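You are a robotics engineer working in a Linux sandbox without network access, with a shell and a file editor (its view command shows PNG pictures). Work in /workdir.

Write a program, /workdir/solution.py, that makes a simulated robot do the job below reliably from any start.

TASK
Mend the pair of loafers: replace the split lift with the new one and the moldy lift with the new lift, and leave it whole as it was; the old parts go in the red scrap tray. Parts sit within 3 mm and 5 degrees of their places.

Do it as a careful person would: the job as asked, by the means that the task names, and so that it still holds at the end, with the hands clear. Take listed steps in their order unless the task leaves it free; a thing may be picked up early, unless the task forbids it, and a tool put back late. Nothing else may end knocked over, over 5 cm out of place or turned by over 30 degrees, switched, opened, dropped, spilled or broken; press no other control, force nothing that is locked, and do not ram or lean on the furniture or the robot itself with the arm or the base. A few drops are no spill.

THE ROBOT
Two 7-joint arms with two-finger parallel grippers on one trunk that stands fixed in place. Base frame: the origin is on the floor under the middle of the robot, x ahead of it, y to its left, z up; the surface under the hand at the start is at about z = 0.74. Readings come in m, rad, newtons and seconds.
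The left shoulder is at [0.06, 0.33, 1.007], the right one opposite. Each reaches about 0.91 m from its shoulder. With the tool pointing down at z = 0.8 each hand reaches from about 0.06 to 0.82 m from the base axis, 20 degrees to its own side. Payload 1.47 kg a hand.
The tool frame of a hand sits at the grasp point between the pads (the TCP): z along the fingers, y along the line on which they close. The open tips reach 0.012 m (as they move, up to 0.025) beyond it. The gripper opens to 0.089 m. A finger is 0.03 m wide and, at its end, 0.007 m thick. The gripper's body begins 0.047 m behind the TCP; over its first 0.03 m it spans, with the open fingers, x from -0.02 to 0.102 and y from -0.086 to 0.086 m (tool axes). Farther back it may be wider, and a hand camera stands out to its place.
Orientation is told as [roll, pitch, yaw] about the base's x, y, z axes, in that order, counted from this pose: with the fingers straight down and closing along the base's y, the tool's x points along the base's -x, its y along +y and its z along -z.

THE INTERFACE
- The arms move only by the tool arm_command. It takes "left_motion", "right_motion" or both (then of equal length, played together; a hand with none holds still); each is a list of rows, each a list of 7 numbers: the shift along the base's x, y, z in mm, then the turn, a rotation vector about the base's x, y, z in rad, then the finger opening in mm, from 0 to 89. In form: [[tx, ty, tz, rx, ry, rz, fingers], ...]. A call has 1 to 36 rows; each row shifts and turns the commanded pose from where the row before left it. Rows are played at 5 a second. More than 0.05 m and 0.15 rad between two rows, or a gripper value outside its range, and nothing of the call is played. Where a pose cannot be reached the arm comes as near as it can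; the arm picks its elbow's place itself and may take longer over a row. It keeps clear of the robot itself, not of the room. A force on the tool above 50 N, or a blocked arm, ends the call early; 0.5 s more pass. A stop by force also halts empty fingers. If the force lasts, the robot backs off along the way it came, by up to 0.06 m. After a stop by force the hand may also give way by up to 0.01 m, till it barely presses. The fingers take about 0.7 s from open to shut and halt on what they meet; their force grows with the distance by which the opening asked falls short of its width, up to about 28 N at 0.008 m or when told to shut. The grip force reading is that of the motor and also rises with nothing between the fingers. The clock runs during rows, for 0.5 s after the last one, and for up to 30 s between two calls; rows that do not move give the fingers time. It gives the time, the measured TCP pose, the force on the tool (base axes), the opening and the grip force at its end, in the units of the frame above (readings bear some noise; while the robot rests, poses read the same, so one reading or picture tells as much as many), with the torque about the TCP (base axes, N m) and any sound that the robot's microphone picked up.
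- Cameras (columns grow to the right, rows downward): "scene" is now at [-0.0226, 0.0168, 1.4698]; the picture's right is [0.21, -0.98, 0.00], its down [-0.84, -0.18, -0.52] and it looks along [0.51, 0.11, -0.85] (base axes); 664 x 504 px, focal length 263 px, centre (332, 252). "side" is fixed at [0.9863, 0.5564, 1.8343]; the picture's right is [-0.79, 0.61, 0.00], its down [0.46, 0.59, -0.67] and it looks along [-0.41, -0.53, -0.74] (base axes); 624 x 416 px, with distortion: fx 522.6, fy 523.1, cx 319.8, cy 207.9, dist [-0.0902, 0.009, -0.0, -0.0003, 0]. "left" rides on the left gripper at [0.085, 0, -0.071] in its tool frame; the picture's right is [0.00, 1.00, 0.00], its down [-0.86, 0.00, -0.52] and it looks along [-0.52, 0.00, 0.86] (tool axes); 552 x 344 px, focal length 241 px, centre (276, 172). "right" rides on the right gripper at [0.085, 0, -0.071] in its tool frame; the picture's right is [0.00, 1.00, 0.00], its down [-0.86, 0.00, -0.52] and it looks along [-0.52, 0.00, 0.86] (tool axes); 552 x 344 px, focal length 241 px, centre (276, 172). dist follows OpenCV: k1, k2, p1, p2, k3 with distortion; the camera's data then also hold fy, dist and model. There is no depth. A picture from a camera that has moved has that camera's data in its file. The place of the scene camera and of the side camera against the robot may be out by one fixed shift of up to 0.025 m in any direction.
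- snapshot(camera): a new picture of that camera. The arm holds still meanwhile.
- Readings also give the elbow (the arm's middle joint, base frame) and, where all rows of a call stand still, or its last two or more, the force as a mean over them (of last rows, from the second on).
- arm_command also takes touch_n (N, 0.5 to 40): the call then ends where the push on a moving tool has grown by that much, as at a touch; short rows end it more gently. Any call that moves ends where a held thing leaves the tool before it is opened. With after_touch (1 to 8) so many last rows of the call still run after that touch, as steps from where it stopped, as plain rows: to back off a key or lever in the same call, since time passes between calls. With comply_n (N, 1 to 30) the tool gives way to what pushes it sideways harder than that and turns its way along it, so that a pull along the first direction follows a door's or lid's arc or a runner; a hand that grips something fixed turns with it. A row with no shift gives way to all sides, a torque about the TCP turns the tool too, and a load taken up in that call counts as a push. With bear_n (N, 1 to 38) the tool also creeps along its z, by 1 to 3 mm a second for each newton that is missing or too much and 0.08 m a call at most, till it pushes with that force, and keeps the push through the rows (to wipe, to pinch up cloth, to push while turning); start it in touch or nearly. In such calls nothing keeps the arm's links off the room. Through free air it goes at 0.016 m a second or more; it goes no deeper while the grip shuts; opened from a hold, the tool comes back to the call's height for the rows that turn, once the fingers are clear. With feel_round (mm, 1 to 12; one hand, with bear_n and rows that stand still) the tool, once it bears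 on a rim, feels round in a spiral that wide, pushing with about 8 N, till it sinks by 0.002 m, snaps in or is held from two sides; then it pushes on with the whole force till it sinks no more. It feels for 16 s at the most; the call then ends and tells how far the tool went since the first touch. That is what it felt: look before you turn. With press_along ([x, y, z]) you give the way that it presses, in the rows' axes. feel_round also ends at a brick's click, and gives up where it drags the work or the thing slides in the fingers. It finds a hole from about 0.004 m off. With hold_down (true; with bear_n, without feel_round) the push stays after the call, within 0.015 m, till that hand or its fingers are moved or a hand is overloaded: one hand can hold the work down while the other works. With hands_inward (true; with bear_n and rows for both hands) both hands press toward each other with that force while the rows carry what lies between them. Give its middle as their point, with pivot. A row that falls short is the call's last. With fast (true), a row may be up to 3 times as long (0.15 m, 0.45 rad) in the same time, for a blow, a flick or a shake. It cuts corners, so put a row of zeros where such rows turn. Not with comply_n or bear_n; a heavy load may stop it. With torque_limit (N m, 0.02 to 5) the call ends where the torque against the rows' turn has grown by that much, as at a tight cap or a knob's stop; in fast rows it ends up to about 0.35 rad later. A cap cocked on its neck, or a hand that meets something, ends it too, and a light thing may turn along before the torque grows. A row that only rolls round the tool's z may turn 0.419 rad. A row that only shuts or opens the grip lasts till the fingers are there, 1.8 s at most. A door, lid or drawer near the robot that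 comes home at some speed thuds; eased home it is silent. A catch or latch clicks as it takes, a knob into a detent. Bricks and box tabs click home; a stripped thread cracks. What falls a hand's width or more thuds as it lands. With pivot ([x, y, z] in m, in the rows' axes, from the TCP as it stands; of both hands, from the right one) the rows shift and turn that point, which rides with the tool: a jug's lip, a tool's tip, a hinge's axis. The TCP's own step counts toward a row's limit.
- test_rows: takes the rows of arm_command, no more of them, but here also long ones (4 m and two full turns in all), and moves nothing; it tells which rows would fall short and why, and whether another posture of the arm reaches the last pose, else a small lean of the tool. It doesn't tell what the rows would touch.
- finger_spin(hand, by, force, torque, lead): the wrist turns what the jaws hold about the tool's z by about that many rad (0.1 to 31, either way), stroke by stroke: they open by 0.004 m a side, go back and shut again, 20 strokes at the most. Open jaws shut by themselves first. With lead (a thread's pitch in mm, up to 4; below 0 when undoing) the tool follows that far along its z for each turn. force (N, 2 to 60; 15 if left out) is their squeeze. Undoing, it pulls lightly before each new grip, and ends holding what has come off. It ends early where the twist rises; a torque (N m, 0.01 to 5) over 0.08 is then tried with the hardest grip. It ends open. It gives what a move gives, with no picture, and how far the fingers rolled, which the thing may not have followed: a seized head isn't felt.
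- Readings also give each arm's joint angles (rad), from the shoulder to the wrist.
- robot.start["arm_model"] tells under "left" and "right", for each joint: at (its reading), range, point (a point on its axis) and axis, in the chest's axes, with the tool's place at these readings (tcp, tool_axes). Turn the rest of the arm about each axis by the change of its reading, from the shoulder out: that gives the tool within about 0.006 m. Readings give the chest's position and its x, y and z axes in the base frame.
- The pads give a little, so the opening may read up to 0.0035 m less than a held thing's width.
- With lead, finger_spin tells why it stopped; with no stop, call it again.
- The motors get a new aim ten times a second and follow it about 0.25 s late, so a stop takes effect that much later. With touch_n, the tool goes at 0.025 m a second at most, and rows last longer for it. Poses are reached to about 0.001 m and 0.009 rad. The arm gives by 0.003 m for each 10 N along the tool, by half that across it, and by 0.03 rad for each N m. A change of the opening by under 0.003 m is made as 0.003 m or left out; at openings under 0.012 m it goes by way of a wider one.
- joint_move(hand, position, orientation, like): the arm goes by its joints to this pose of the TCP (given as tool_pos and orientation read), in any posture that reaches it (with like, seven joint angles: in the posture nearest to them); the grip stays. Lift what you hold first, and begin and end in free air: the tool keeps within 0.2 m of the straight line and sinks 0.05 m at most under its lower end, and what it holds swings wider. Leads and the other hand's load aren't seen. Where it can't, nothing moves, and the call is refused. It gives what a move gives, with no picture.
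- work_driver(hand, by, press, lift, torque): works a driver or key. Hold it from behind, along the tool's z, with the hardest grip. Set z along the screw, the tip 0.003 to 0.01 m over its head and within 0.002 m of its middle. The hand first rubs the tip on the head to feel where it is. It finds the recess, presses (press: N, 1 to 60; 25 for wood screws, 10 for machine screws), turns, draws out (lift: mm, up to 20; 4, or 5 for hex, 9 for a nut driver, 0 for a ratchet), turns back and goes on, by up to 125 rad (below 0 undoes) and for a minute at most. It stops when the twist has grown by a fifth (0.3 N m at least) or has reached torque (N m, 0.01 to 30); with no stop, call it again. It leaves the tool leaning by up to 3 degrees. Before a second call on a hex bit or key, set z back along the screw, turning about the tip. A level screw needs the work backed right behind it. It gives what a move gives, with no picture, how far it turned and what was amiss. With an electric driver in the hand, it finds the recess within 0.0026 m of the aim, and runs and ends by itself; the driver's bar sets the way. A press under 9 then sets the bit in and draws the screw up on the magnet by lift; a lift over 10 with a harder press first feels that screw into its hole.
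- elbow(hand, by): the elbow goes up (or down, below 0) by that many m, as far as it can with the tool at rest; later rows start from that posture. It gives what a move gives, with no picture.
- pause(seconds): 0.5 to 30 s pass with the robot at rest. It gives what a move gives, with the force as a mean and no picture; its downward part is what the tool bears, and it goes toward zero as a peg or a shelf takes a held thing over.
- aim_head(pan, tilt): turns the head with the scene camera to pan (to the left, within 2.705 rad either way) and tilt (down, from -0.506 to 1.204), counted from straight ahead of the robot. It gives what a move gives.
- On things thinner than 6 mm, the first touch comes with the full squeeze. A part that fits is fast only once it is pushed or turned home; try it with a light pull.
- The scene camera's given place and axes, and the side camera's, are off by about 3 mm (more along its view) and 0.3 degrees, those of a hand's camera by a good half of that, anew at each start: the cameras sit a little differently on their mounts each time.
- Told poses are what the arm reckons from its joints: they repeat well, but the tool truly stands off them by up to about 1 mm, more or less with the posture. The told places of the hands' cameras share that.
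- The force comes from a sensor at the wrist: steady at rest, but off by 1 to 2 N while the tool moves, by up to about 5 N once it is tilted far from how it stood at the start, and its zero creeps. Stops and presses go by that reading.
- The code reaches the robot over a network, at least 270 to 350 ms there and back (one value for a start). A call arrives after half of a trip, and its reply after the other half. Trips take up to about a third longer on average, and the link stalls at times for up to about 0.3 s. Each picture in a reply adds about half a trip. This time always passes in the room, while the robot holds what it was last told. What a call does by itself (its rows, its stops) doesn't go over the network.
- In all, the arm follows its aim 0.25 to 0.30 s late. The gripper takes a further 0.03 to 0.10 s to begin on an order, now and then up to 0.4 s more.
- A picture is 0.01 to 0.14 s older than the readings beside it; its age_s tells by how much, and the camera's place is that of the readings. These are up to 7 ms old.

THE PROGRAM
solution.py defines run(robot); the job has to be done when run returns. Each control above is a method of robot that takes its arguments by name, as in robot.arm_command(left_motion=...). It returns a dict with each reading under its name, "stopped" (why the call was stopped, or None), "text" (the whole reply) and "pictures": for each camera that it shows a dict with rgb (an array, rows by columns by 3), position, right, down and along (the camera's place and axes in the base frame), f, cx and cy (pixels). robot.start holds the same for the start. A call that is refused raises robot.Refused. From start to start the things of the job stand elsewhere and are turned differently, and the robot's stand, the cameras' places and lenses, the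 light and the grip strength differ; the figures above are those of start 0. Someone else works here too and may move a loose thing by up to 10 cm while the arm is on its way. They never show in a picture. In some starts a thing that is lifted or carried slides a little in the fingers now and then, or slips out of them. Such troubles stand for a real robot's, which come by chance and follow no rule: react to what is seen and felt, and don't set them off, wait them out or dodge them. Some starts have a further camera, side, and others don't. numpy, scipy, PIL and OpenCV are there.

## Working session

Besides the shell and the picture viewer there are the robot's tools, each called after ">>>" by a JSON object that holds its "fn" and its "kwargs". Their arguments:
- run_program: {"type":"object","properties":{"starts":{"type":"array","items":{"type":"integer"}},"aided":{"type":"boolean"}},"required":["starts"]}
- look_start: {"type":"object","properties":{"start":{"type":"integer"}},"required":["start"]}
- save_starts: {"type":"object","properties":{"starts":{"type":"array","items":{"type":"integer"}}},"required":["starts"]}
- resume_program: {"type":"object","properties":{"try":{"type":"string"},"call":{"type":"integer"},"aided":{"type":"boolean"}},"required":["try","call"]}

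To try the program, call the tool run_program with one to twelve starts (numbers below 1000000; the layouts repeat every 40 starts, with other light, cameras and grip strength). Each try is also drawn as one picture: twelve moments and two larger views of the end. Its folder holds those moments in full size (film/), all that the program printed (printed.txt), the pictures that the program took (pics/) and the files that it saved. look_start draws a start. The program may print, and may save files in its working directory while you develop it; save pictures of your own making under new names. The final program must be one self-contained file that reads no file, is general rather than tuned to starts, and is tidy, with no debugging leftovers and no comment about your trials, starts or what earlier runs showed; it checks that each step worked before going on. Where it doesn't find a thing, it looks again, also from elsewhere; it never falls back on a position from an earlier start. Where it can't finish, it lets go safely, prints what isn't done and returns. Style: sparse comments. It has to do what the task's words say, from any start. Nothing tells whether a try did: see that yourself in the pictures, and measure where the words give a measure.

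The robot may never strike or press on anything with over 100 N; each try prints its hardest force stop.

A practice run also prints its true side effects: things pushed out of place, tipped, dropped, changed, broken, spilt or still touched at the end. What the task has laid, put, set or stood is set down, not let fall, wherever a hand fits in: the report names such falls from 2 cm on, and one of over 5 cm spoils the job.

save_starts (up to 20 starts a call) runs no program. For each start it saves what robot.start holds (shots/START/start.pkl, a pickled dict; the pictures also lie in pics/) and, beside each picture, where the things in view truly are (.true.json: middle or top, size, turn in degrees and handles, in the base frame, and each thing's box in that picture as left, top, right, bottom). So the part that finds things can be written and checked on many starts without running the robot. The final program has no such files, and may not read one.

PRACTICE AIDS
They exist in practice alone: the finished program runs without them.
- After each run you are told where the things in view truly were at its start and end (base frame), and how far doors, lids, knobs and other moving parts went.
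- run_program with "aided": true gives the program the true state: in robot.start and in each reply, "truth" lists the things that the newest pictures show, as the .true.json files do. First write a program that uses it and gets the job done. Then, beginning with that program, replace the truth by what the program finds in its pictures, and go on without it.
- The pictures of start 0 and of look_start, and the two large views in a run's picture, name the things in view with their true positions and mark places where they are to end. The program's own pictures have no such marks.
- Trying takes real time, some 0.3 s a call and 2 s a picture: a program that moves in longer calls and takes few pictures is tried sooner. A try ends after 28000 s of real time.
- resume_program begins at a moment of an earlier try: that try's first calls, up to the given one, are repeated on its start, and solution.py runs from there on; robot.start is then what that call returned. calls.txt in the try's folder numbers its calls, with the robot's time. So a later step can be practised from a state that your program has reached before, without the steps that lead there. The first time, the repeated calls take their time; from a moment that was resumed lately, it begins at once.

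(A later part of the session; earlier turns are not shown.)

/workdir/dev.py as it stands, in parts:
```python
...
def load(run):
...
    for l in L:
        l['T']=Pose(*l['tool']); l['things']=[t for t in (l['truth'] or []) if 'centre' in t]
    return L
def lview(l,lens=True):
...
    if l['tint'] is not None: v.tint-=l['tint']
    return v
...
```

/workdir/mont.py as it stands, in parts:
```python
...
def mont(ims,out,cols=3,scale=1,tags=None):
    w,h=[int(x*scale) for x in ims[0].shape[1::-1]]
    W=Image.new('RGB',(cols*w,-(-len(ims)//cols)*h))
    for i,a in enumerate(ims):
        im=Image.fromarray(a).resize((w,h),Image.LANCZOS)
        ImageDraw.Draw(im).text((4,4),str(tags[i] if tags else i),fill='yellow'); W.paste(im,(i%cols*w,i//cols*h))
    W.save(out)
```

```bash
cd /workdir && cat p4_fit.py p5_find.py
```

```text
class Shape:
    """Edges of a thing: points, their tangents, and the way the wall faces for edges at a wall's foot."""

    def __init__(self, *loops):
        self.points, self.tangents, self.facing, self.wall = (np.concatenate(column) for column in zip(*loops))

    def visible(self, view, pose):
        """The edge points worth matching in that view, with their normals in the picture."""
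        points = pose.to_world(self.points)
        pixels = view.project(points)
        along = view.project(pose.to_world(self.points + 1e-3 * self.tangents)) - pixels
        normals = along[:, ::-1] * [1, -1] / np.maximum(np.linalg.norm(along, axis=1, keepdims=True), 1e-9)
        outward = pose.axes @ np.cross(self.tangents, UP).T
        wall_seen = np.einsum("ij,ji->i", view.eye - points, outward) > 0
        foot = view.project(pose.to_world(self.points - self.wall[:, None] * UP))
        crowded = wall_seen & (self.wall > 0) & (np.abs(np.sum((foot - pixels) * normals, axis=1)) < 3.5)
        keep = view.sees(points) & np.where(self.facing, wall_seen, ~crowded)
        return self.points[keep], normals[keep]


def loop(corners, z, step=0.002, foot=False, wall=0.0):
    """Evenly spaced edge points round an anticlockwise polygon."""
    corners = np.asarray(corners, float)
    sides = np.roll(corners, -1, axis=0) - corners
    lengths = np.linalg.norm(sides, axis=1)
    ends = np.cumsum(lengths)
    count = int(round(ends[-1] / step))
    run = (np.arange(count) + 0.5) * ends[-1] / count
    side = np.searchsorted(ends, run)
    tangents = sides[side] / lengths[side, None]
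    points = corners[side] + tangents * (run - ends[side] + lengths[side])[:, None]
    return np.c_[points, np.full(count, z)], np.c_[tangents, np.zeros(count)], np.full(count, foot), np.full(count, wall)


def rectangle(x0, x1, y0, y1):
    return np.array([[x0, y0], [x1, y0], [x1, y1], [x0, y1]])


def arc(centre, radius, first, last, count):
    angles = np.linspace(first, last, count)
    return np.c_[np.cos(angles), np.sin(angles)] * radius + centre


def slab(outline, height, step=0.002):
    return loop(outline, height, step, wall=height), loop(outline, 0.0, step, foot=True)


def edge_profiles(view, pixels, normals, radius):
    offsets = np.arange(-radius - 0.5, radius + 0.51, 0.5)
    tones = view.read(view.tone, pixels[:, None] + normals[:, None] * offsets[:, None])
    return offsets[1:-1], np.linalg.norm(tones[:, 2:] - tones[:, :-2], axis=2)


def search(view, shape, pose, **ranges):
    """The best edge match on a grid of shifts (x, y, z) and turns (pitch, roll, yaw) round a pose."""
    points, normals = shape.visible(view, pose)
    if len(points) < 15:
        return pose
    grids = np.meshgrid(*(ranges.get(name, [0.0]) for name in FREEDOMS), indexing="ij")
    moves = np.stack(grids, axis=-1).reshape(-1, 6)
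    moved = np.einsum("mij,nj->mni", turn(moves[:, 3:]), points) + moves[:, None, :3]
    pixels = view.project(pose.to_world(moved))
    slope = np.linalg.norm(view.read(view.tone, pixels + normals) - view.read(view.tone, pixels - normals), axis=2)
    slope *= (view.read(view.clear, pixels + normals) > 0.99) & (view.read(view.clear, pixels - normals) > 0.99)
    return pose.moved(moves[np.argmax(np.mean(slope / (slope + 2.0), axis=1))])


def fit(views, shape, pose, radii=(3, 2, 2, 1.5), **spread):
    """Pull a pose onto the pictures' edges; spread names what may change, and by about how much.

    Returns the pose and the share of the outline that found a sharp edge.
    """
    free = [FREEDOMS.index(name) for name in spread]
    stiffness = np.diag(1 / np.array(list(spread.values())) ** 2)
    total, support = np.zeros(len(free)), 0.0
    for radius in radii:
        rows, misses, weights = [], [], []
        for view in views:
            points, normals = shape.visible(view, pose)
            if len(points) < 8:
                continue
            pixels = view.project(pose.to_world(points))
            offsets, slope = edge_profiles(view, pixels, normals, radius + 0.5)
            best = 1 + np.argmax((slope * np.exp(-0.5 * (offsets / (1.2 * radius)) ** 2))[:, 1:-1], axis=1)
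            before, peak, after = (slope[np.arange(len(best)), best + k] for k in (-1, 0, 1))
            crest = np.clip(0.25 * (after - before) / np.maximum(2 * peak - before - after, 1e-3), -0.5, 0.5)
            misses.append(offsets[best] + crest)
            weights.append(peak ** 2 / (peak ** 2 + 0.3) * (peak > 0.9 * np.maximum(before, after)))
            nudged = [view.project(pose.moved(1e-4 * np.eye(6)[k]).to_world(points)) for k in free]
            rows.append(np.sum((np.array(nudged) - pixels) * normals, axis=2).T / 1e-4)
        if not rows:
            return pose, 0.0
        rows, misses, weights = np.concatenate(rows), np.concatenate(misses), np.concatenate(weights)
        step = np.zeros(len(free))
        for scale in (radius, 0.6 * radius, 0.35 * radius):
            trust = weights / (1 + ((misses - rows @ step) / scale) ** 2) ** 2
            step = np.linalg.solve(rows.T * trust @ rows + stiffness, rows.T @ (trust * misses) - stiffness @ total)
        total += step
        move = np.zeros(6)
        move[free] = step
        pose = pose.moved(move)
        support = np.mean(weights * (np.abs(misses - rows @ step) < 1.0))
    return pose, support


def stencil(res, half, yaw, *regions):
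    """A top-view kernel from (polygon, weight) pairs, later ones painted over earlier ones."""
    count = int(half / res)
    kernel = np.zeros((2 * count + 1, 2 * count + 1), np.float32)
    for polygon, weight in regions:
        corners = (polygon @ about_z(yaw)[:2, :2].T / res + count) * 16
        cv2.fillPoly(kernel, [np.round(corners).astype(np.int32)], weight, shift=4)
    return kernel


def peaks(image, grid, half, regions, turns, count):
    """Best matches in a top view of: mean over the +1 regions less mean over the -1 regions."""
    res = grid[0, 1, 0] - grid[0, 0, 0]
    scores = []
    for yaw in turns:
        kernel = stencil(res, half, yaw, *regions)
        kernel = (kernel > 0) / np.sum(kernel > 0) - (kernel < 0) / np.sum(kernel < 0)
        scores.append(cv2.filter2D(image.astype(np.float32), -1, kernel.astype(np.float32), borderType=cv2.BORDER_CONSTANT))
    best, which = np.max(scores, axis=0), np.argmax(scores, axis=0)
    rows, columns = np.nonzero((best == ndimage.maximum_filter(best, int(half / res))) & (best > 0.05))
    order = np.argsort(-best[rows, columns])[:count]
    return [(best[r, c], Pose.flat(grid[r, c], turns[which[r, c]])) for r, c in zip(rows[order], columns[order])]


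# Parts: origin under the middle, +y towards the round end. Stand: origin on the bench between the heels, +y rearward.
OUTLINE = np.r_[[[-0.025, -0.028], [0.025, -0.028]], arc([0, 0.002], 0.026, 0, np.pi, 33)]
HOLES = ([0.0, 0.010], [0.0, -0.014])
LIFT, CAP = 0.009, 0.010
HEELS = (-0.068, 0.068)
SEAT, PINS = 0.098, 0.026
PLATE = rectangle(-0.11, 0.11, -0.17, 0.078)
LABEL = rectangle(-0.08, 0.08, 0.041, 0.074)
PLATE_TOP = 0.011
SHOE = np.array([[0.03, 0.03], [0.027, -0.05], [0.016, -0.12], [0.016, -0.2], [0.045, -0.228], [0.085, -0.228],
                 [0.112, -0.19], [0.114, -0.12], [0.106, -0.05], [0.105, 0.02], [0.09, 0.043], [0.048, 0.043]])
TRAY = rectangle(-0.075, 0.075, -0.045, 0.045)
TRAY_FLOOR, TRAY_RIM = 0.004, 0.024

FACE = mesh([-0.018, -0.012, -0.007, 0.007, 0.012, 0.018], np.linspace(-0.022, 0.016, 8)).reshape(-1, 3)
HALO = loop(OUTLINE * 1.33, 0.0, 0.006)[0][:, :2]
FOOTPRINT = np.concatenate([loop(OUTLINE * share, 0.0)[0] for share in (0.96, 0.7, 0.4)])
AROUND_STAND = np.array([p for p in mesh(np.arange(-0.19, 0.24, 0.01), np.arange(-0.12, 0.21, 0.01)).reshape(-1, 3)
                         if abs(p[0]) > 0.125 or p[1] > 0.09])
STAND_SHAPE = Shape(loop(LABEL, PLATE_TOP, 0.004), *(loop(OUTLINE + [x, 0], SEAT + 2 * LIFT + CAP, 0.004) for x in HEELS))
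TRAY_SHAPE = Shape(loop(TRAY, TRAY_RIM, 0.004, wall=TRAY_RIM), loop(TRAY, 0.0, 0.004, foot=True))
LIFT_SHAPE = Shape(*slab(OUTLINE, LIFT), *(loop(arc(hole, 0.003, 0, 2 * np.pi, 17)[:-1], LIFT) for hole in HOLES))
CAP_SHAPE = Shape(loop(OUTLINE * 0.986, CAP, wall=CAP), loop(OUTLINE, 0.0, foot=True))


def thickness(kind):
    return CAP if kind == "heel cap" else LIFT


def shape_of(kind):
    return CAP_SHAPE if kind == "heel cap" else LIFT_SHAPE


def grid_round(centre, half, res, z):
    steps = np.arange(-half, half + res / 2, res)
    return mesh(centre[0] + steps, centre[1] + steps, z)


def find_stand(view):
    """The stand, told by its light label on a dark plate with two soles and two black caps beyond it."""
    grid = grid_round(view.eye, 0.5, 0.004, TABLE + PLATE_TOP)
    lightness = (view.sample(view.tint, grid)[..., 0] - np.median(view.tint[..., 0])) * view.sees(grid)
    middle = LABEL.mean(axis=0)
    regions = (rectangle(-0.108, 0.108, 0.02, 0.078) - middle, -1), (LABEL - middle, 1)
    for _, label in peaks(lightness, grid, 0.12, regions, np.arange(0, 2 * np.pi, np.pi / 36), 6):
        for half_turn in (0, np.pi):
            pose = label.moved([0, 0, -PLATE_TOP, 0, 0, half_turn]).moved([0, -middle[1], 0, 0, 0, 0])
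            pose = search(view, STAND_SHAPE, pose, x=either_way(0.006, 0.003), y=either_way(0.009, 0.003), yaw=either_way(0.06, 0.03))
            pose, support = fit([view], STAND_SHAPE, pose, x=0.01, y=0.01, yaw=0.1)
            paper = view.colour(pose.to_world(FACE * [3.5, 0.7, 1] + [0, 0.06, PLATE_TOP]))
            caps, soles = (np.array([view.colour(pose.to_world(FACE + [x, y, z])) for x in HEELS]) - paper
                           for y, z in ((0, SEAT + 2 * LIFT + CAP), (-0.07, SEAT)))
            if support > 0.55 and np.all(caps[:, 0] < -0.85) and np.all((soles - caps)[:, 1] > 0.45):
                return pose
    return None


def find_tray(view):
    """The red tray and how well its edges matched, or None."""
    grid = grid_round(view.eye, 0.4, 0.003, TABLE + TRAY_RIM / 2)
    red = view.sample(view.shows("tray"), grid) + 0.4 * ~view.sees(grid)
    regions = (TRAY * [1.2, 1.33], -1), (TRAY, 1)
    view = view.silhouette("tray")
    found = []
    for score, pose in peaks(red, grid, 0.11, regions, np.arange(0, np.pi, np.pi / 30), 2):
        steps = either_way(0.012, 0.002)
        pose = search(view, TRAY_SHAPE, pose.moved([0, 0, -TRAY_RIM / 2, 0, 0, 0]), x=steps, y=steps, yaw=steps[::2] * 8)
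        pose, support = fit([view], TRAY_SHAPE, pose, x=0.01, y=0.01, yaw=0.1)
        if score > 0.35 and support > 0.4:
            found.append((score * support * view.sees(pose.to_world(TRAY_SHAPE.points)).mean(), pose))
    return max(found, key=lambda item: item[0], default=None)


def either_way(span, step):
    return np.linspace(-span, span, 2 * round(span / step) + 1)


def refine(view, kind, pose, across=0.004, along=0.004, swing=0.18):
    """Fit a part near a pose, in its own plane. Returns a quality from 0 to 1, and the pose."""
    shape = shape_of(kind)
    pose = search(view, shape, pose, x=either_way(across, 0.0014), y=either_way(along, 0.0014), yaw=either_way(swing, 0.06))
    pose, support = fit([view], shape, pose, x=across + 1e-6, y=along, yaw=0.1)
    face = pose.to_world(FACE + thickness(kind) * UP)
    halo = pose.to_world(prism(HALO, thickness(kind) / 2))
    alike = np.abs(view.sample(view.tint, halo) - view.colour(face)) < [0.25, 0.15, 0.07]
    in_view = view.sees(pose.to_world(shape.points)).mean()
    coloured = np.mean(view.sample(view.shows(kind), face))
    return support * np.sqrt(in_view * coloured) * (1 - np.all(alike, axis=1).mean()), pose


def find_parts(view, kind, centre, half, level=TABLE):
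    """Parts of that kind that lie flat at a level within a square, as (quality, pose), best first."""
    grid = grid_round(centre, half + 0.05, 0.002, level + thickness(kind))
    top = view.sample(view.shows(kind), grid)
    matched = peaks(top, grid, 0.05, ((OUTLINE * 1.3, -1), (OUTLINE, 1)), np.arange(0, 2 * np.pi, np.pi / 12), 5)
    found = [refine(view, kind, pose.at_height(level)) for score, pose in matched if score > 0.35]
    return sorted((item for item in found if item[0] > 0.35), key=lambda item: -item[0])


def triangulate(views, kind, pose):
    """Fit a part's height and tilt as well, from several views. Returns a quality and the pose."""
    top = thickness(kind) * UP
    for slack in (0.01, 0.004, 0.004):
        sightings = sorted(((*refine(view, kind, pose, slack, slack), view) for view in views), key=lambda item: -item[0])
        sightings = [item for item in sightings if item[0] > max(0.25, 0.55 * sightings[0][0])]
        if len(sightings) < 2:
            return 0.0, pose
        points = np.array([seen.to_world(top) for _, seen, _ in sightings])
        rays = points - [view.eye for _, _, view in sightings]
        across = np.array([1.002 * np.eye(3) - np.outer(ray, ray) / (ray @ ray) for ray in rays])
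        centre = np.linalg.solve(across.sum(axis=0), np.einsum("nij,nj->i", across, points))
        aligned = [view.shifted(weight @ (centre - point)) for (_, _, view), weight, point in zip(sightings, across, points)]
        pose = fit(aligned, shape_of(kind), sightings[0][1].shifted(centre - points[0]), x=0.002, y=0.002, pitch=0.1, roll=0.1, yaw=0.1)[0]
    return (2 * sightings[0][0] + sightings[1][0]) / 3, pose


def locate(views, kind, stand):
    """Poses of the loose parts of that kind on which several views agree, best first."""
    found = [item for view in views for level in (TABLE + 0.005, TABLE + SEAT) for item in find_parts(view, kind, stand.place, 0.33, level)]
    tried, scored = [], []
    for _, pose in sorted(found, key=lambda item: -item[0]):
        if all(np.linalg.norm(pose.place - other.place) > 0.03 for other in tried):
            tried.append(pose)
            scored.append(triangulate(views, kind, pose))
    poses = []
    for quality, pose in sorted(scored, key=lambda item: -item[0]):
        if quality > 0.42 and all(pose.distance(other) > 0.03 for other in poses):
            poses.append(pose)
    return poses


def greenness(views, seat):
    """How green the back of a heel is; it tells the moldy one from the split one."""
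    wall = seat.to_world(prism(arc([0, 0.002], 0.026, 0.7, np.pi - 0.7, 15), *np.linspace(0, 2 * LIFT, 10))).reshape(10, 15, 3)
    greens = [np.max(np.mean(view.sample(view.tint, wall)[..., 2], axis=1)) for view in views
              if view.sees(wall).all() and seat.to_local(view.eye)[1] > 0.1]
    return np.mean(greens) if greens else 0.0


def kind_of_lift(view, pose):
    _, warmth, green = view.colour(pose.to_world(FACE + LIFT * UP))
    return "moldy lift" if green > 0.03 else "brown lift" if warmth > 0.3 else "split lift"
```

```bash
cd /workdir && cat p6_room.py dbg.py brief.sh
```

```text
class Thing:
    """A loose part or the tray; its pose is None while it is not known."""

    def __init__(self, kind, pose=None):
        self.kind, self.pose = kind, pose
        self.outline, self.height = (TRAY, TRAY_RIM) if kind == "tray" else (OUTLINE, thickness(kind))

    @property
    def on_bench(self):
        return self.pose.place[2] < TABLE + 0.001

    def hull(self, margin=0.0):
        return self.pose.to_world(prism(self.outline + margin * np.sign(self.outline), 0.0, self.height))


def hand_points(opening):
    """Points on the underside of the fingers, the gripper's body, its camera and the wrist, in the tool frame."""
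    half, tip, across = opening / 2, tip_reach(opening), (-0.015, 0.0, 0.015)
    side = np.r_[box(across, (half, half + 0.008), (tip,)), box(across, (half + 0.016,), (tip - 0.024,)),
                 box(across, (half + 0.028, half + 0.042), (tip - 0.046,)),
                 box((-0.02, 0.02), (0.0, 0.02, 0.04, 0.055), (-0.047,)), box((-0.04, 0.04), (0.0, 0.025, 0.05), (-0.09,)),
                 box((0.065, 0.09, 0.115), (0.0, 0.022), (-0.056,)), prism(arc([0, 0], 0.052, 0, np.pi, 7), -0.14)]
    return np.r_[side, side * [1, -1, 1]]


class Grip:
    """A way to take a flat part by its edges: the tool's pose in the part's frame."""

    RIM = np.r_[OUTLINE, loop(OUTLINE, 0.0)[0][:, :2]]

    def __init__(self, yaw, lean=0.0):
        axes = about_z(yaw)[:2, :2]
        rim, middle = self.RIM @ axes, (np.array([0.0, -0.002]) @ axes)[0]
        sides = [rim[sign * rim[:, 1] > np.max(sign * rim[:, 1]) - 2e-4] for sign in (-1, 1)]
        first, second = (side[np.argmin(np.abs(side[:, 0] - middle))] for side in sides)
        skew, self.width = np.abs(second - first)
        offset = -0.025 * lean
        pad = [*(axes @ (first + second) / 2), 0.002 + (0.015 - abs(offset)) * np.sin(abs(lean))]
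        self.tool = Pose.hand(pad, yaw, lean).moved([-offset, 0, -tip_reach(self.width), 0, 0, 0])
        self.wide, self.square = self.width + 0.015, self.width < 0.0525
        self.cost = 10 * abs(lean) + (2 + 100 * skew * (1 + 6 * abs(lean)) if self.width > 0.057 or skew > 0.003 else 0)

    def points(self):
        """The hand's points in the part's frame while the fingers open or close."""
        return self.tool.to_world(np.r_[hand_points(self.wide), hand_points(self.width)[:6]])


class Room:
    """What stands how high on the bench, and how far a point is from it sideways."""

    RES = 0.002
    LEVELS = np.r_[np.arange(0.001, 0.03, 0.004), np.arange(0.035, 0.21, 0.012)]

    def __init__(self, stand, views, things):
        grid = grid_round(stand.place, 0.42, 2 * self.RES, TABLE)
        shoes = SHOE, SHOE * [-1, 1]
        votes = []
        for view in views:
            bench, usable = view.shows("bench"), view.clear.copy()
            for thing in things:
                view.paint(bench, thing.hull(0.004), 1.0)
            for shoe in shoes:
                view.paint(usable, stand.to_world(prism(shoe, 0.03, 0.125)), 0.0)
            votes.append(np.dstack([np.ones_like(bench), bench, np.maximum(bench, view.shows("dark"))]) * usable[..., None])
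        solid, heights = np.ones(grid.shape[:2], bool), np.zeros(grid.shape[:2], np.float32)
        for z in np.arange(0.0, 0.2, 0.012):
            seen, bench, empty = np.moveaxis(sum(v.sample(vote, grid + z * UP) for v, vote in zip(views, votes)), -1, 0)
            if z == 0:
                bare = ndimage.binary_closing(bench > 0.45 * seen + 0.1)
            solid = ndimage.binary_opening(solid & (empty < 0.3 * seen + 0.1), np.ones((3, 3)))
            heights[solid] = z + 0.012
        self.corner = grid[0, 0, :2] - self.RES / 2
        self.fixed, self.bare = (np.kron(image, np.ones((2, 2))).astype(np.float32) for image in (heights, bare))
        self.stand = stand
        self.draw(self.fixed, stand, PLATE * 1.02, 0.0)
        for x, shoe in zip(HEELS, shoes):
            self.draw(self.fixed, stand, shoe, SEAT + 0.02)
        for x in HEELS:
            self.draw(self.fixed, stand, OUTLINE + [x, 0], SEAT + 2 * LIFT + CAP)
        self.furnish(things)

    def draw(self, image, pose, outline, value):
        corners = (pose.to_world(prism(outline, 0.0))[:, :2] - self.corner) / self.RES
        cv2.fillPoly(image, [np.round(corners * 16).astype(np.int32)], float(value), shift=4)

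    def signed_distance(self, mask):
        outside, inside = (cv2.distanceTransform(m.astype(np.uint8), cv2.DIST_L2, 5) for m in (~mask, mask))
        return np.clip(self.RES * (outside - inside), -0.05, 0.2)

    def furnish(self, things):
        """Put the loose things on the map."""
        self.ground = np.zeros_like(self.fixed)
        self.draw(self.ground, self.stand, PLATE, PLATE_TOP)
        for thing in sorted(things, key=lambda thing: thing.kind != "tray"):
            self.draw(self.ground, thing.pose, thing.outline, thing.hull()[:, 2].max() - TABLE)
            if thing.kind == "tray":
                self.draw(self.ground, thing.pose, TRAY - 0.003 * np.sign(TRAY), TRAY_FLOOR)
        heights = np.maximum(self.fixed, self.ground)
        self.gaps = np.array([self.signed_distance(heights > level) for level in self.LEVELS])
        self.elbow_room = self.signed_distance((heights > 0) | (self.bare < 0.5))
        self.tops = cv2.dilate(heights, cv2.getStructuringElement(cv2.MORPH_ELLIPSE, (13, 13)))

    def cells(self, points):
        columns, rows = np.moveaxis(np.round((points[..., :2] - self.corner) / self.RES).astype(int), -1, 0)
        return np.clip(rows, 0, len(self.fixed) - 1), np.clip(columns, 0, len(self.fixed) - 1)

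    def crowding(self, points):
        """A cost for each set of points that grows as its nearest point comes within 16 mm of something."""
        level = np.clip(np.searchsorted(self.LEVELS, points[..., 2] - TABLE) - 1, 0, len(self.LEVELS) - 1)
        gap = self.gaps[(level, *self.cells(points))].min(axis=-1)
        return (np.maximum(0, 0.016 - gap) / 0.004) ** 2

    def settle(self, seen):
        """The true lie of a part seen at about that pose: flat on the bench, or propped up by what is under it."""
        if seen.place[2] > TABLE + 0.04:
            return seen
        flat = Pose.flat([*seen.place[:2], TABLE], seen.yaw)
        under = self.ground[self.cells(flat.to_world(FOOTPRINT))]
        plane = linprog([0, 0, 1], A_ub=-(FOOTPRINT + UP), b_ub=-under, bounds=(None, None)).x
        if plane[2] > 2 * (seen.place[2] - TABLE) + 0.001:
            return flat
        return flat.moved([0, 0, plane[2], np.arctan(plane[1]), -np.arctan(plane[0]), 0])

    def rise_over(self, points):
        """How much higher the points have to be to pass over everything."""
        return np.max(TABLE + self.tops[self.cells(points)] - points[..., 2])


import pickle, functools, traceback
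LOG=[]; DEPTH=[0]; COB=[None]; TR=open('trace.txt','w'); TRUTH=[None]
def say(*a): print(*a,file=TR,flush=True)
def _fmt(a):
    if isinstance(a,Pose): return f'P({a.place[0]:.4f},{a.place[1]:.4f},{a.place[2]:.4f};{np.degrees(a.yaw):.1f})'
    if isinstance(a,Thing): return f'{a.kind}@{a.pose and _fmt(a.pose)}'
    if isinstance(a,Grip): return f'G({np.degrees(a.tool.yaw):.0f},{a.tool.lean:.2f})'
    if isinstance(a,Arm): return a.name
    if isinstance(a,Heel): return 'H'+_fmt(a.pose)
    if isinstance(a,(tuple,list)): return '('+','.join(_fmt(x) for x in a[:6])+')'
    if isinstance(a,(float,np.floating)): return f'{a:.4f}'
    if isinstance(a,(np.ndarray,View)): return '.'
    return str(a)[:160]
def _trace(owner,name,skip=1,when=lambda r:True,extra=lambda a:''):
    f=owner[name] if isinstance(owner,dict) else getattr(owner,name)
    @functools.wraps(f)
    def g(*a,**k):
        if isinstance(a[0],Cobbler): COB[0]=a[0]
        DEPTH[0]+=1
        try: r=f(*a,**k)
        except Exception as e:
            DEPTH[0]-=1; c=COB[0]; say(' '*DEPTH[0]+f"{name} !! {type(e).__name__} {e} [t{c.arm.state['clock'] if c and c.arm else 0:.0f} pic{len(LOG)-1}]"); raise
        DEPTH[0]-=1
        c=COB[0]
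        if when(r): say(f"{' '*DEPTH[0]}{name}{_fmt(a[skip:])} -> {_fmt(r)} {extra(a)} [t{c.arm.state['clock'] if c and c.arm else 0:.0f} pic{len(LOG)-1}]")
        return r
    if isinstance(owner,dict): owner[name]=g
    else: setattr(owner,name,g)
for n in 'find_heels find_again plan_grip pick_up close plan_place set_down park scrap take_off put_on press has_slid sits_on recover in_tray hunt turn_over let_go check_tray'.split():
    if hasattr(Cobbler,n): _trace(Cobbler,n)
_trace(Cobbler,'survey',extra=lambda a:_fmt(a[0].loose)+_fmt(a[0].tray)); _trace(Cobbler,'calibrate',extra=lambda a:np.round(1000*(a[0].arm.lens-LENS),2))
_trace(Arm,'lower',extra=lambda a:np.round(a[0].read('force'),1)); _trace(globals(),'kind_of_lift'); _trace(globals(),'greenness')
_trace(globals(),'refine',when=lambda r:not any(f.name in('locate','find_parts','triangulate') for f in traceback.extract_stack()))
_play=Arm.play
def play(self,poses,**o):
    try: return _play(self,poses,**o)
    finally:
        s=self.state
        if s.get('heard') or (s['stopped'] and "row's line" not in s['stopped']) or 'out of reach' in s['text']: say('   >>',s['clock'],s.get('heard'),s['stopped'],_fmt(self.tool),self.opening,np.round(self.read('force'),1),(s['text'].splitlines()[-3:],self.read('joint angles')) if 'out of reach' in s['text'] else '')
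Arm.play=play
_jump=Arm.jump
def jump(self,q):
    t=self.state['clock']
    try: _jump(self,q)
    except Exception as e: say('   >> jump failed',type(e).__name__,e); raise
    finally:
        dq=np.abs(self.read('joint angles')-q).max(); e=np.linalg.norm(self.tool.place-self.aim.place)
        if dq>.3 or e>.003 or self.state['stopped'] or self.state.get('heard'): say('   >> jump',round(self.state['clock']-t,1),'dq',round(dq,2),'err',round(e,4),self.state['stopped'],self.state.get('heard'),_fmt(self.tool))
Arm.jump=jump
class Spy:
    def __init__(s,r): s.r=r
    def __getattr__(s,n): return getattr(s.r,n)
    def snapshot(s,camera):
        r=s.r.snapshot(camera=camera); c=COB[0]; a=c.arm; p=dict(r['pictures'][camera]); p['rgb']=cv2.imencode('.png',np.asarray(p['rgb']))[1]
        LOG.append(dict(tag=[f.name for f in traceback.extract_stack() if f.name not in('g','look','snapshot','hover')][-1],pic=p,tool=(a.tool.place,a.tool.axes),opening=a.opening,tint=a.bench_tint,lens=a.lens,
            truth=r.get('truth'),held=c.held and (c.held.kind,c.grip and (c.grip.place,c.grip.axes)),t=a.state['clock'],arm=a.name,aim=(a.aim.place,a.aim.axes),q=a.read('joint angles'),stand=c.stand and (c.stand.place,c.stand.axes),tray=c.tray.pose and (c.tray.pose.place,c.tray.pose.axes)))
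        return r
_run=run
def run(robot):
    try: _run(Spy(robot))
    finally: pickle.dump(LOG,open('log.pkl','wb'))
# brief.sh run [from-line] : top-level steps only, repeated lines folded
grep -E "^[a-z]|>>|!!|survey|has_slid\(\) -> True|-> False" runs/$1/trace.txt | grep -v "snapshot keys" | sed -E 's/HP\([^)]*\),?//; s/\(\.,\.,\.,\.,\.,\.\)//; s/; the commanded pose is now the measured one//; s/ -> None//' | cut -c1-${W:-150}
```

```bash
cd /workdir && sh brief.sh 016_start4 | head -30; echo; grep -n "find_again\|refine" runs/016_start4/trace.txt | tail -8 | cut -c1-200; echo; sh brief.sh 016_start9 | sed -n 8,30p
```

```text
 survey() ->  (new lift@P(0.6944,0.1222,0.7400;-176.9),new lift@None)tray@P(0.4115,0.0121,0.7400;45.0) [t35 pic6]
find_heels()  [t35 pic6]
   >> 54.9 pop None P(0.6494,0.0271,0.9002;135.9) 0.052 [ 0.3  0.2 -0.6] 
take_off()  [t55 pic8]
park()  [t71 pic9]
take_off()  [t85 pic11]
park()  [t100 pic12]
take_off()  [t116 pic14]
scrap()  [t135 pic16]
pick_up !! Trouble the new lift is not where it was [t143 pic17]
 survey !! Trouble the scrap tray was not found [t170 pic23]
pick_up !! Trouble the scrap tray was not found [t170 pic23]
 survey !! Trouble the scrap tray was not found [t193 pic29]
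pick_up !! Trouble the scrap tray was not found [t193 pic29]
 survey !! Trouble the scrap tray was not found [t220 pic35]
pick_up !! Trouble the scrap tray was not found [t220 pic35]
 survey !! Trouble the scrap tray was not found [t247 pic41]
pick_up !! Trouble the scrap tray was not found [t247 pic41]
 survey !! Trouble the scrap tray was not found [t272 pic47]
pick_up !! Trouble the scrap tray was not found [t272 pic47]
 survey !! Trouble the scrap tray was not found [t297 pic53]
pick_up !! Trouble the scrap tray was not found [t297 pic53]
 survey !! Trouble the scrap tray was not found [t323 pic59]
pick_up !! Trouble the scrap tray was not found [t323 pic59]
 survey !! Trouble the scrap tray was not found [t349 pic65]
pick_up !! Trouble the scrap tray was not found [t349 pic65]

5: refine(heel cap,P(0.6500,0.0268,0.8560;44.9),0.0080,0.0080) -> (0.7671,P(0.6484,0.0276,0.8560;46.1))  [t47 pic7]
7:  refine(heel cap,P(0.6485,0.0277,0.8560;46.1),0.0000,0.0060,0.0600) -> (0.4159,P(0.6483,0.0278,0.8560;44.9))  [t53 pic8]
17:   refine(brown lift,P(0.6483,0.0279,0.8470;44.9)) -> (0.6713,P(0.6478,0.0273,0.8470;45.2))  [t82 pic11]
19:  refine(brown lift,P(0.6483,0.0279,0.8470;44.9),0.0000,0.0060,0.0600) -> (0.6795,P(0.6482,0.0280,0.8470;45.2))  [t82 pic11]
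28:  refine(split lift,P(0.6485,0.0282,0.8380;45.2),0.0000,0.0060,0.0600) -> (0.5903,P(0.6485,0.0282,0.8380;45.1))  [t113 pic14]
36:  refine(new lift,P(0.6944,0.1222,0.7400;-176.9),0.0050,0.0050) -> (0.0000,P(0.6910,0.1208,0.7400;173.2))  [t143 pic17]
37: find_again(new lift@None) -> None  [t143 pic17]

take_off()  [t113 pic14]
scrap()  [t135 pic16]
pick_up(new lift,)  [t157 pic19]
park()  [t170 pic20]
pick_up(new lift,)  [t191 pic23]
 has_slid() -> False  [t201 pic24]
put_on()  [t210 pic25]
pick_up(brown lift,)  [t230 pic28]
 has_slid() -> False  [t235 pic29]
put_on()  [t243 pic30]
pick_up(heel cap,)  [t263 pic33]
 has_slid() -> False  [t268 pic34]
put_on()  [t275 pic35]
   >> 293.4 snap None P(0.6278,-0.0390,0.9199;-89.7) 0.0 [0.1 0.3 0.2] 
press !! Trouble the heel cap did not click [t293 pic35]
press !! Trouble the heel cap did not click [t311 pic35]
press !! Trouble the heel cap did not click [t328 pic35]
press !! Trouble the heel cap did not click [t346 pic35]
press !! Trouble the heel cap did not click [t363 pic35]
press !! Trouble the heel cap did not click [t380 pic35]
press !! Trouble the heel cap did not click [t398 pic35]
press !! Trouble the heel cap did not click [t415 pic35]
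press !! Trouble the heel cap did not click [t432 pic35]
```

View /workdir/runs/016_start4/film.png

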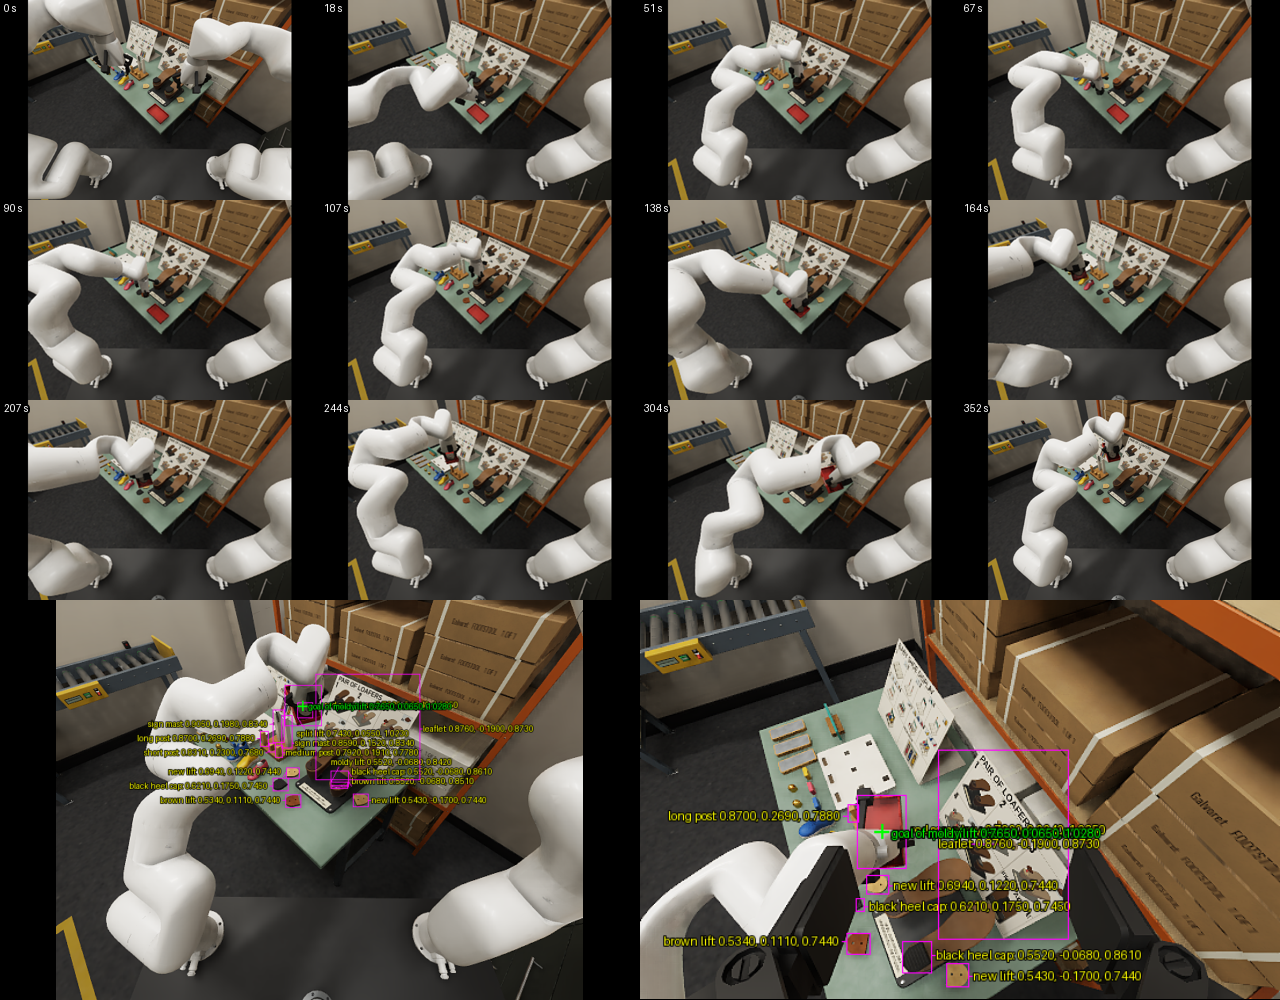

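```bash
cd /workdir && W=190 sh brief.sh 016_start12 | sed -n 8,48p; echo; grep -B6 -A3 "in the way" runs/016_start5/trace.txt | cut -c1-200; grep -A4 "tray is not" runs/016_start5/trace.txt | cut -c1-200;  echo; grep -B3 "not where" runs/016_start14/trace.txt runs/016_start7/trace.txt -h | cut -c1-200; grep -h "snap" runs/016_start*/trace.txt
```

```text
take_off()  [t113 pic14]
scrap()  [t131 pic16]
pick_up !! Trouble the new lift is not where it was [t145 pic17]
pick_up(new lift,)  [t173 pic21]
park()  [t188 pic22]
pick_up(new lift,)  [t215 pic25]
 has_slid() -> False  [t225 pic26]
put_on()  [t233 pic27]
pick_up !! Trouble the brown lift is not where it was [t246 pic29]
pick_up(brown lift,)  [t268 pic32]
park()  [t281 pic33]
pick_up(brown lift,)  [t302 pic36]
 has_slid() -> False  [t307 pic37]
put_on()  [t314 pic38]
pick_up(heel cap,)  [t336 pic41]
 has_slid() -> False  [t340 pic42]
put_on()  [t348 pic43]
   >> 362.8 snap None P(0.5292,-0.0401,0.8911;-89.7) 0.0 [-9.6  7.6 23. ] 
press()  [t364 pic43]
take_off !! Trouble the fingers did not get round the heel cap [t372 pic44]
   >> 384.4 pop None P(0.3935,-0.0398,0.9012;-89.7) 0.052 [ 0.  -0.1  0.1] 
take_off()  [t384 pic46]
 set_down(P(0.2898,0.0374,0.7400;0.1),0.0120) -> False  [t395 pic47]
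park()  [t395 pic47]
park()  [t408 pic48]
take_off()  [t424 pic50]
park()  [t434 pic51]
park()  [t446 pic52]
take_off()  [t466 pic54]
scrap !! Trouble the tray has moved [t476 pic56]
scrap()  [t491 pic58]
 survey() ->  (new lift@None,heel cap@P(0.3218,0.1174,0.7400;0.1),brown lift@P(0.2818,-0.1226,0.7400;75.1))tray@P(0.2391,-0.0132,0.7400;-6.1) [t512 pic64]
pick_up !! Trouble no new lift was found within reach [t512 pic64]
 survey() ->  (new lift@None,heel cap@P(0.3218,0.1174,0.7400;0.1),brown lift@P(0.2818,-0.1226,0.7400;75.1))tray@P(0.2373,-0.0111,0.7400;-8.0) [t541 pic70]
pick_up !! Trouble no new lift was found within reach [t541 pic70]
 survey() ->  (new lift@None,heel cap@P(0.3218,0.1174,0.7400;0.1),brown lift@P(0.2818,-0.1226,0.7400;75.1))tray@P(0.2367,-0.0123,0.7400;-7.2) [t567 pic76]
pick_up !! Trouble no new lift was found within reach [t567 pic76]
 survey() ->  (new lift@None,heel cap@P(0.3218,0.1174,0.7400;0.1),brown lift@P(0.2818,-0.1226,0.7400;75.1))tray@P(0.2376,-0.0127,0.7400;-7.5) [t594 pic82]
pick_up !! Trouble no new lift was found within reach [t594 pic82]
 survey() ->  (new lift@None,heel cap@P(0.3218,0.1174,0.7400;0.1),brown lift@P(0.2818,-0.1226,0.7400;75.1))tray@P(0.2372,-0.0130,0.7400;-6.7) [t622 pic88]
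pick_up !! Trouble no new lift was found within reach [t622 pic88]

  refine(heel cap,P(0.6175,-0.0545,0.7400;-30.1),0.0050,0.0050) -> (0.8057,P(0.6163,-0.0565,0.7400;-28.9))  [t252 pic33]
 find_again(heel cap@P(0.6163,-0.0565,0.7400;-28.9)) -> 0.0034  [t252 pic33]
 lower(0.7947,5) -> 0.0001 [-0.3  0.2  0.1] [t257 pic33]
  refine(heel cap,P(0.6163,-0.0565,0.7400;-28.9),0.0050,0.0050) -> (0.6497,P(0.6165,-0.0564,0.7400;-29.0))  [t257 pic34]
 find_again(heel cap@P(0.6165,-0.0564,0.7400;-29.0)) -> 0.0003  [t257 pic34]
 lower(0.7647,5) -> 0.0185 [-0.3  0.2  0.9] [t261 pic34]
pick_up !! Trouble something is in the way of the heel cap [t262 pic34]
 plan_grip(heel cap,HP(0.5777,-0.1875,0.8380;-0.3)) -> (heel cap@P(0.6165,-0.0564,0.7400;-29.0),right,G(-0,0.15))  [t262 pic34]
  refine(heel cap,P(0.6165,-0.0564,0.7400;-29.0),0.0050,0.0050) -> (0.9353,P(0.6151,-0.0569,0.7400;-29.6))  [t270 pic35]
 find_again(heel cap@P(0.6151,-0.0569,0.7400;-29.6)) -> 0.0019  [t270 pic35]
scrap !! Trouble the tray is not where it was [t536 pic68]
 plan_place(.,.,0.0000,0.0050) -> P(0.4762,-0.0237,0.7540;-93.9)  [t536 pic68]
  lower(0.7766,3.5000) -> 0.0009 [-0.1  0.1  1.2] [t549 pic69]
 set_down(P(0.4763,-0.0240,0.7540;-94.0),0.0050) -> True  [t552 pic69]
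scrap() -> None  [t554 pic70]

 lower(0.7947,5) -> -0.0001 [-0.3 -0.1  0.1] [t282 pic32]
  refine(brown lift,P(0.3297,0.0919,0.7400;0.1),0.0050,0.0050) -> (0.0000,P(0.3267,0.0875,0.7400;-7.4))  [t282 pic33]
 find_again(brown lift@P(0.2741,0.0863,0.7400;-2.2)) -> 0.0578  [t282 pic33]
pick_up !! Trouble the brown lift is not where it was [t282 pic33]
--
 plan_grip(new lift,HP(0.5777,-0.0890,0.8380;-0.2)) -> (new lift@P(0.3579,-0.0749,0.7400;-36.2),left,G(45,-0.20))  [t131 pic16]
  refine(new lift,P(0.3579,-0.0749,0.7400;-36.2),0.0050,0.0050) -> (0.0207,P(0.3536,-0.0779,0.7400;-42.9))  [t145 pic17]
 find_again(new lift@None) -> None  [t145 pic17]
pick_up !! Trouble the new lift is not where it was [t145 pic17]
   >> 288.2 snap None P(0.5285,-0.0384,0.8904;-90.2) 0.0 [-12.   10.2  27.4] 
   >> 601.6 snap None P(0.3926,-0.0384,0.8906;-90.2) 0.0 [-7.7  8.9 19.4] 
   >> 261.3 snap None P(0.5778,-0.1863,0.8898;-90.4) 0.0 [-11.3  -4.3  23.6] 
   >> 570.3 snap None P(0.4420,-0.1893,0.8901;-90.3) 0.0 [-3.5  6.4 15.3] 
   >> 362.8 snap None P(0.5292,-0.0401,0.8911;-89.7) 0.0 [-9.6  7.6 23. ] 
   >> 398.3 snap None P(0.5283,-0.0389,0.8909;-90.2) 0.0 [-6.   4.7 14.5] 
   >> 647.7 snap None P(0.3919,-0.0386,0.8908;-90.1) 0.0 [-6.5  7.8 21.1] 
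   >> 416.4 snap None P(0.5780,-0.1883,0.8903;-90.2) 0.0 [-9.  -2.5 18.2] 
   >> 717.7 snap None P(0.4420,-0.1893,0.8899;-89.8) 0.0 [-5.8  8.5 19.7] 
   >> 304.7 snap None P(0.5776,-0.0903,0.8903;-90.3) 0.0 [-5.2  4.3 13.9] 
   >> 293.4 snap None P(0.6278,-0.0390,0.9199;-89.7) 0.0 [0.1 0.3 0.2] 
```

```bash
cd /workdir && cat dev.py mont.py ed.py; grep -n "snap\|29[0-9]\.\|28[0-9]\." runs/016_start9/calls.txt | head -20 | cut -c1-220
```

```text
import pickle,json,glob,time,sys
from mont import *
for f in sorted(glob.glob('p[0-9]_*.py')): exec(compile(open(f).read(),f,'exec'))
def start_views(d):
    out={}
    for h in HANDS:
        out[h]=View(d['pictures'][h],Pose(d[h+'_tool_pos'],Rotation.from_euler('xyz',d[h+'_orientation']).as_matrix()@FINGERS_DOWN),LENS,.089)
    return out
def shot(s):
    d=pickle.load(open(f'shots/{s}/start.pkl','rb')); th={}
    for f in glob.glob(f'shots/{s}/pics/*.true.json'):
        for t in json.load(open(f))['things']:
            if 'centre' in t: th[(t['name'],tuple(t['centre']))]=t
    return d,list(th.values())
def tpose(t): return Pose.flat([*t['centre'][:2],t['foot_top_z'][0]],np.radians(t['yaw']+180))
def tstand(th):
    p=tpose([t for t in th if t['name']=='moldy lift'][0]); p.place=p.to_world([.068,0,0]); p.place[2]=.74; return p
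def survey(s):
    f=sorted(glob.glob(f'runs/00[678]_start{s}/survey.pkl'))[-1]; d=pickle.load(open(f,'rb'))
    return [View(p,Pose(*t),LENS,.089) for p,t,_ in d['views'][1:]],None
SURV=[0,3,4,5,9,12,13,17,23,24,26]
def overlay(v,items,centre=None,half=70,k=3):
    im=cv2.resize(v.rgb.astype(np.uint8),None,fx=k,fy=k,interpolation=cv2.INTER_CUBIC)
    for (shape,pose),col in zip(items,[(0,255,255),(255,255,0),(255,0,255),(0,255,0)]*5):
        for u in v.project(pose.to_world(shape.visible(v,pose)[0])): cv2.circle(im,tuple(np.round((u+.5)*k-.5).astype(int).tolist()),1,col,-1)
    c=(v.project(items[0][1].place if centre is None else centre)*k).astype(int); h=half*k
    im=cv2.copyMakeBorder(im,2*h,2*h,2*h,2*h,0); c=np.clip(c,-h,[552*k+h,344*k+h])+2*h
    return im[c[1]-h:c[1]+h,c[0]-h:c[0]+h]
def load(run):
    L=pickle.load(open((glob.glob(f'runs/{run}/log.pkl')+glob.glob(f'runs/{run}*/log.pkl'))[0],'rb'))
    for l in L:
        l['T']=Pose(*l['tool']); l['things']=[t for t in (l['truth'] or []) if 'centre' in t]
    return L
def lview(l,lens=True):
    p=dict(l['pic']); p['rgb']=cv2.imdecode(p['rgb'],1); v=View(p,l['T'],l['lens'] if lens and np.ndim(l['lens']) else LENS,l['opening'])
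    if l['tint'] is not None: v.tint-=l['tint']
    return v
def nearest(l):
    c=l['T'].to_world([0,0,.02]); return min(l['things'],key=lambda t:np.linalg.norm((np.array(t['centre'])-c)*[1,1,.3])) if l['things'] else None
def tkind(t): return t['name'].replace('black ','')
import pickle,sys,numpy as np,cv2
from PIL import Image,ImageDraw
def mont(ims,out,cols=3,scale=1,tags=None):
    w,h=[int(x*scale) for x in ims[0].shape[1::-1]]
    W=Image.new('RGB',(cols*w,-(-len(ims)//cols)*h))
    for i,a in enumerate(ims):
        im=Image.fromarray(a).resize((w,h),Image.LANCZOS)
        ImageDraw.Draw(im).text((4,4),str(tags[i] if tags else i),fill='yellow'); W.paste(im,(i%cols*w,i//cols*h))
    W.save(out)
def sub(f,a,b):
    s=open(f).read(); assert s.count(a)==1,(f,a,s.count(a)); open(f,'w').write(s.replace(a,b))
def block(f,start,end,new):
    s=open(f).read(); assert s.count(start)==1,(f,start); a=s.index(start); b=s.index(end,a+1) if end else len(s); open(f,'w').write(s[:a]+new+s[b:])
4:4 9.5 s snapshot
6:6 12.1 s snapshot
9:9 16.0 s snapshot
12:12 19.6 s snapshot
15:15 23.4 s snapshot
18:18 27.7 s snapshot
21:21 31.8 s snapshot
24:24 45.5 s snapshot
28:28 51.4 s snapshot
33:33 58.4 s snapshot
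41:41 73.4 s snapshot
45:45 79.1 s snapshot
50:50 88.0 s snapshot
59:59 104.2 s snapshot
63:63 110.4 s snapshot
68:68 123.0 s snapshot
74:74 135.1 s snapshot
77:77 143.8 s snapshot
80:80 148.6 s snapshot
84:84 154.9 s snapshot
```

```bash
cd /workdir && cat > t.py <<'E'
from dev import *
ims=[];tags=[]
for run,ids in (('016_start12',(17,29,44,59)),('016_start7',(17,)),('016_start5',(34,67,68)),('016_start14',(33,))):
    L=load(run)
    for i in ids:
        ims.append(lview(L[i]).rgb.astype(np.uint8)); tags.append(f'{run} {i} {L[i]["tag"]}')
        print(run,i,[(t['name'],np.round(t['centre'],3).tolist()) for t in L[i]['things'] if t['centre'][2]<.8 and ('lift' in t['name'] or 'cap' in t['name'] or 'tray' in t['name'])])
mont(ims,'v/a.png',3,.8,tags)
E
python t.py; grep -B8 "get round" runs/016_start12/trace.txt | cut -c1-200
```

```text
016_start12 17 [('new lift', [0.313, -0.023, 0.744]), ('brown lift', [0.593, 0.11, 0.744]), ('new lift', [0.653, -0.125, 0.744]), ('black heel cap', [0.633, 0.04, 0.745]), ('split lift', [0.32, -0.016, 0.78])]
016_start12 29 [('new lift', [0.313, -0.023, 0.744]), ('brown lift', [0.526, 0.155, 0.744]), ('black heel cap', [0.633, 0.04, 0.745]), ('split lift', [0.313, -0.024, 0.78])]
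016_start12 44 [('new lift', [0.313, -0.023, 0.744]), ('split lift', [0.307, -0.023, 0.78])]
016_start12 59 [('new lift', [0.311, -0.022, 0.744]), ('brown lift', [0.279, -0.122, 0.744]), ('black heel cap', [0.321, 0.118, 0.745]), ('split lift', [0.196, -0.013, 0.742]), ('moldy lift', [0.218, -0.009, 0.755]), ('red scrap tray', [0.24, -0.01, 0.754])]
016_start7 17 [('new lift', [0.707, -0.119, 0.744]), ('brown lift', [0.682, 0.006, 0.744]), ('new lift', [0.357, -0.075, 0.744]), ('black heel cap', [0.579, 0.045, 0.745]), ('split lift', [0.35, -0.072, 0.78])]
016_start5 34 [('new lift', [0.718, -0.197, 0.744]), ('black heel cap', [0.616, -0.057, 0.745]), ('split lift', [0.467, -0.024, 0.748]), ('red scrap tray', [0.505, -0.027, 0.752])]
016_start5 67 [('new lift', [0.718, -0.197, 0.744]), ('brown lift', [0.346, -0.031, 0.744]), ('black heel cap', [0.338, -0.11, 0.745]), ('split lift', [0.468, -0.024, 0.748])]
016_start5 68 [('new lift', [0.718, -0.197, 0.744]), ('brown lift', [0.346, -0.031, 0.744]), ('black heel cap', [0.338, -0.11, 0.745]), ('split lift', [0.468, -0.024, 0.748]), ('red scrap tray', [0.507, -0.026, 0.752])]
016_start14 33 [('brown lift', [0.274, 0.086, 0.744]), ('new lift', [0.611, -0.051, 0.744]), ('black heel cap', [0.641, 0.03, 0.745]), ('split lift', [0.505, 0.118, 0.753]), ('red scrap tray', [0.522, 0.102, 0.758])]
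  refine(heel cap,P(0.5290,-0.0386,0.8560;0.3)) -> (0.6452,P(0.5292,-0.0401,0.8560;-2.0))  [t348 pic43]
 sits_on(HP(0.5290,-0.0386,0.8380;0.3),heel cap,.) -> True  [t348 pic43]
put_on(HP(0.5290,-0.0386,0.8380;0.3)) -> None  [t348 pic43]
 lower(0.8864,6) -> 0.0064 [-0.2 -0.2  1.3] [t354 pic43]
   >> 362.8 snap None P(0.5292,-0.0401,0.8911;-89.7) 0.0 [-9.6  7.6 23. ] 
press(HP(0.5290,-0.0386,0.8380;0.3)) -> None  [t364 pic43]
 refine(heel cap,P(0.3938,-0.0386,0.8560;0.1),0.0080,0.0080) -> (0.4899,P(0.3926,-0.0386,0.8560;0.2))  [t368 pic44]
 lower(0.8807,6) -> 0.0229 [0.2 0.  0.2] [t372 pic44]
take_off !! Trouble the fingers did not get round the heel cap [t372 pic44]
```

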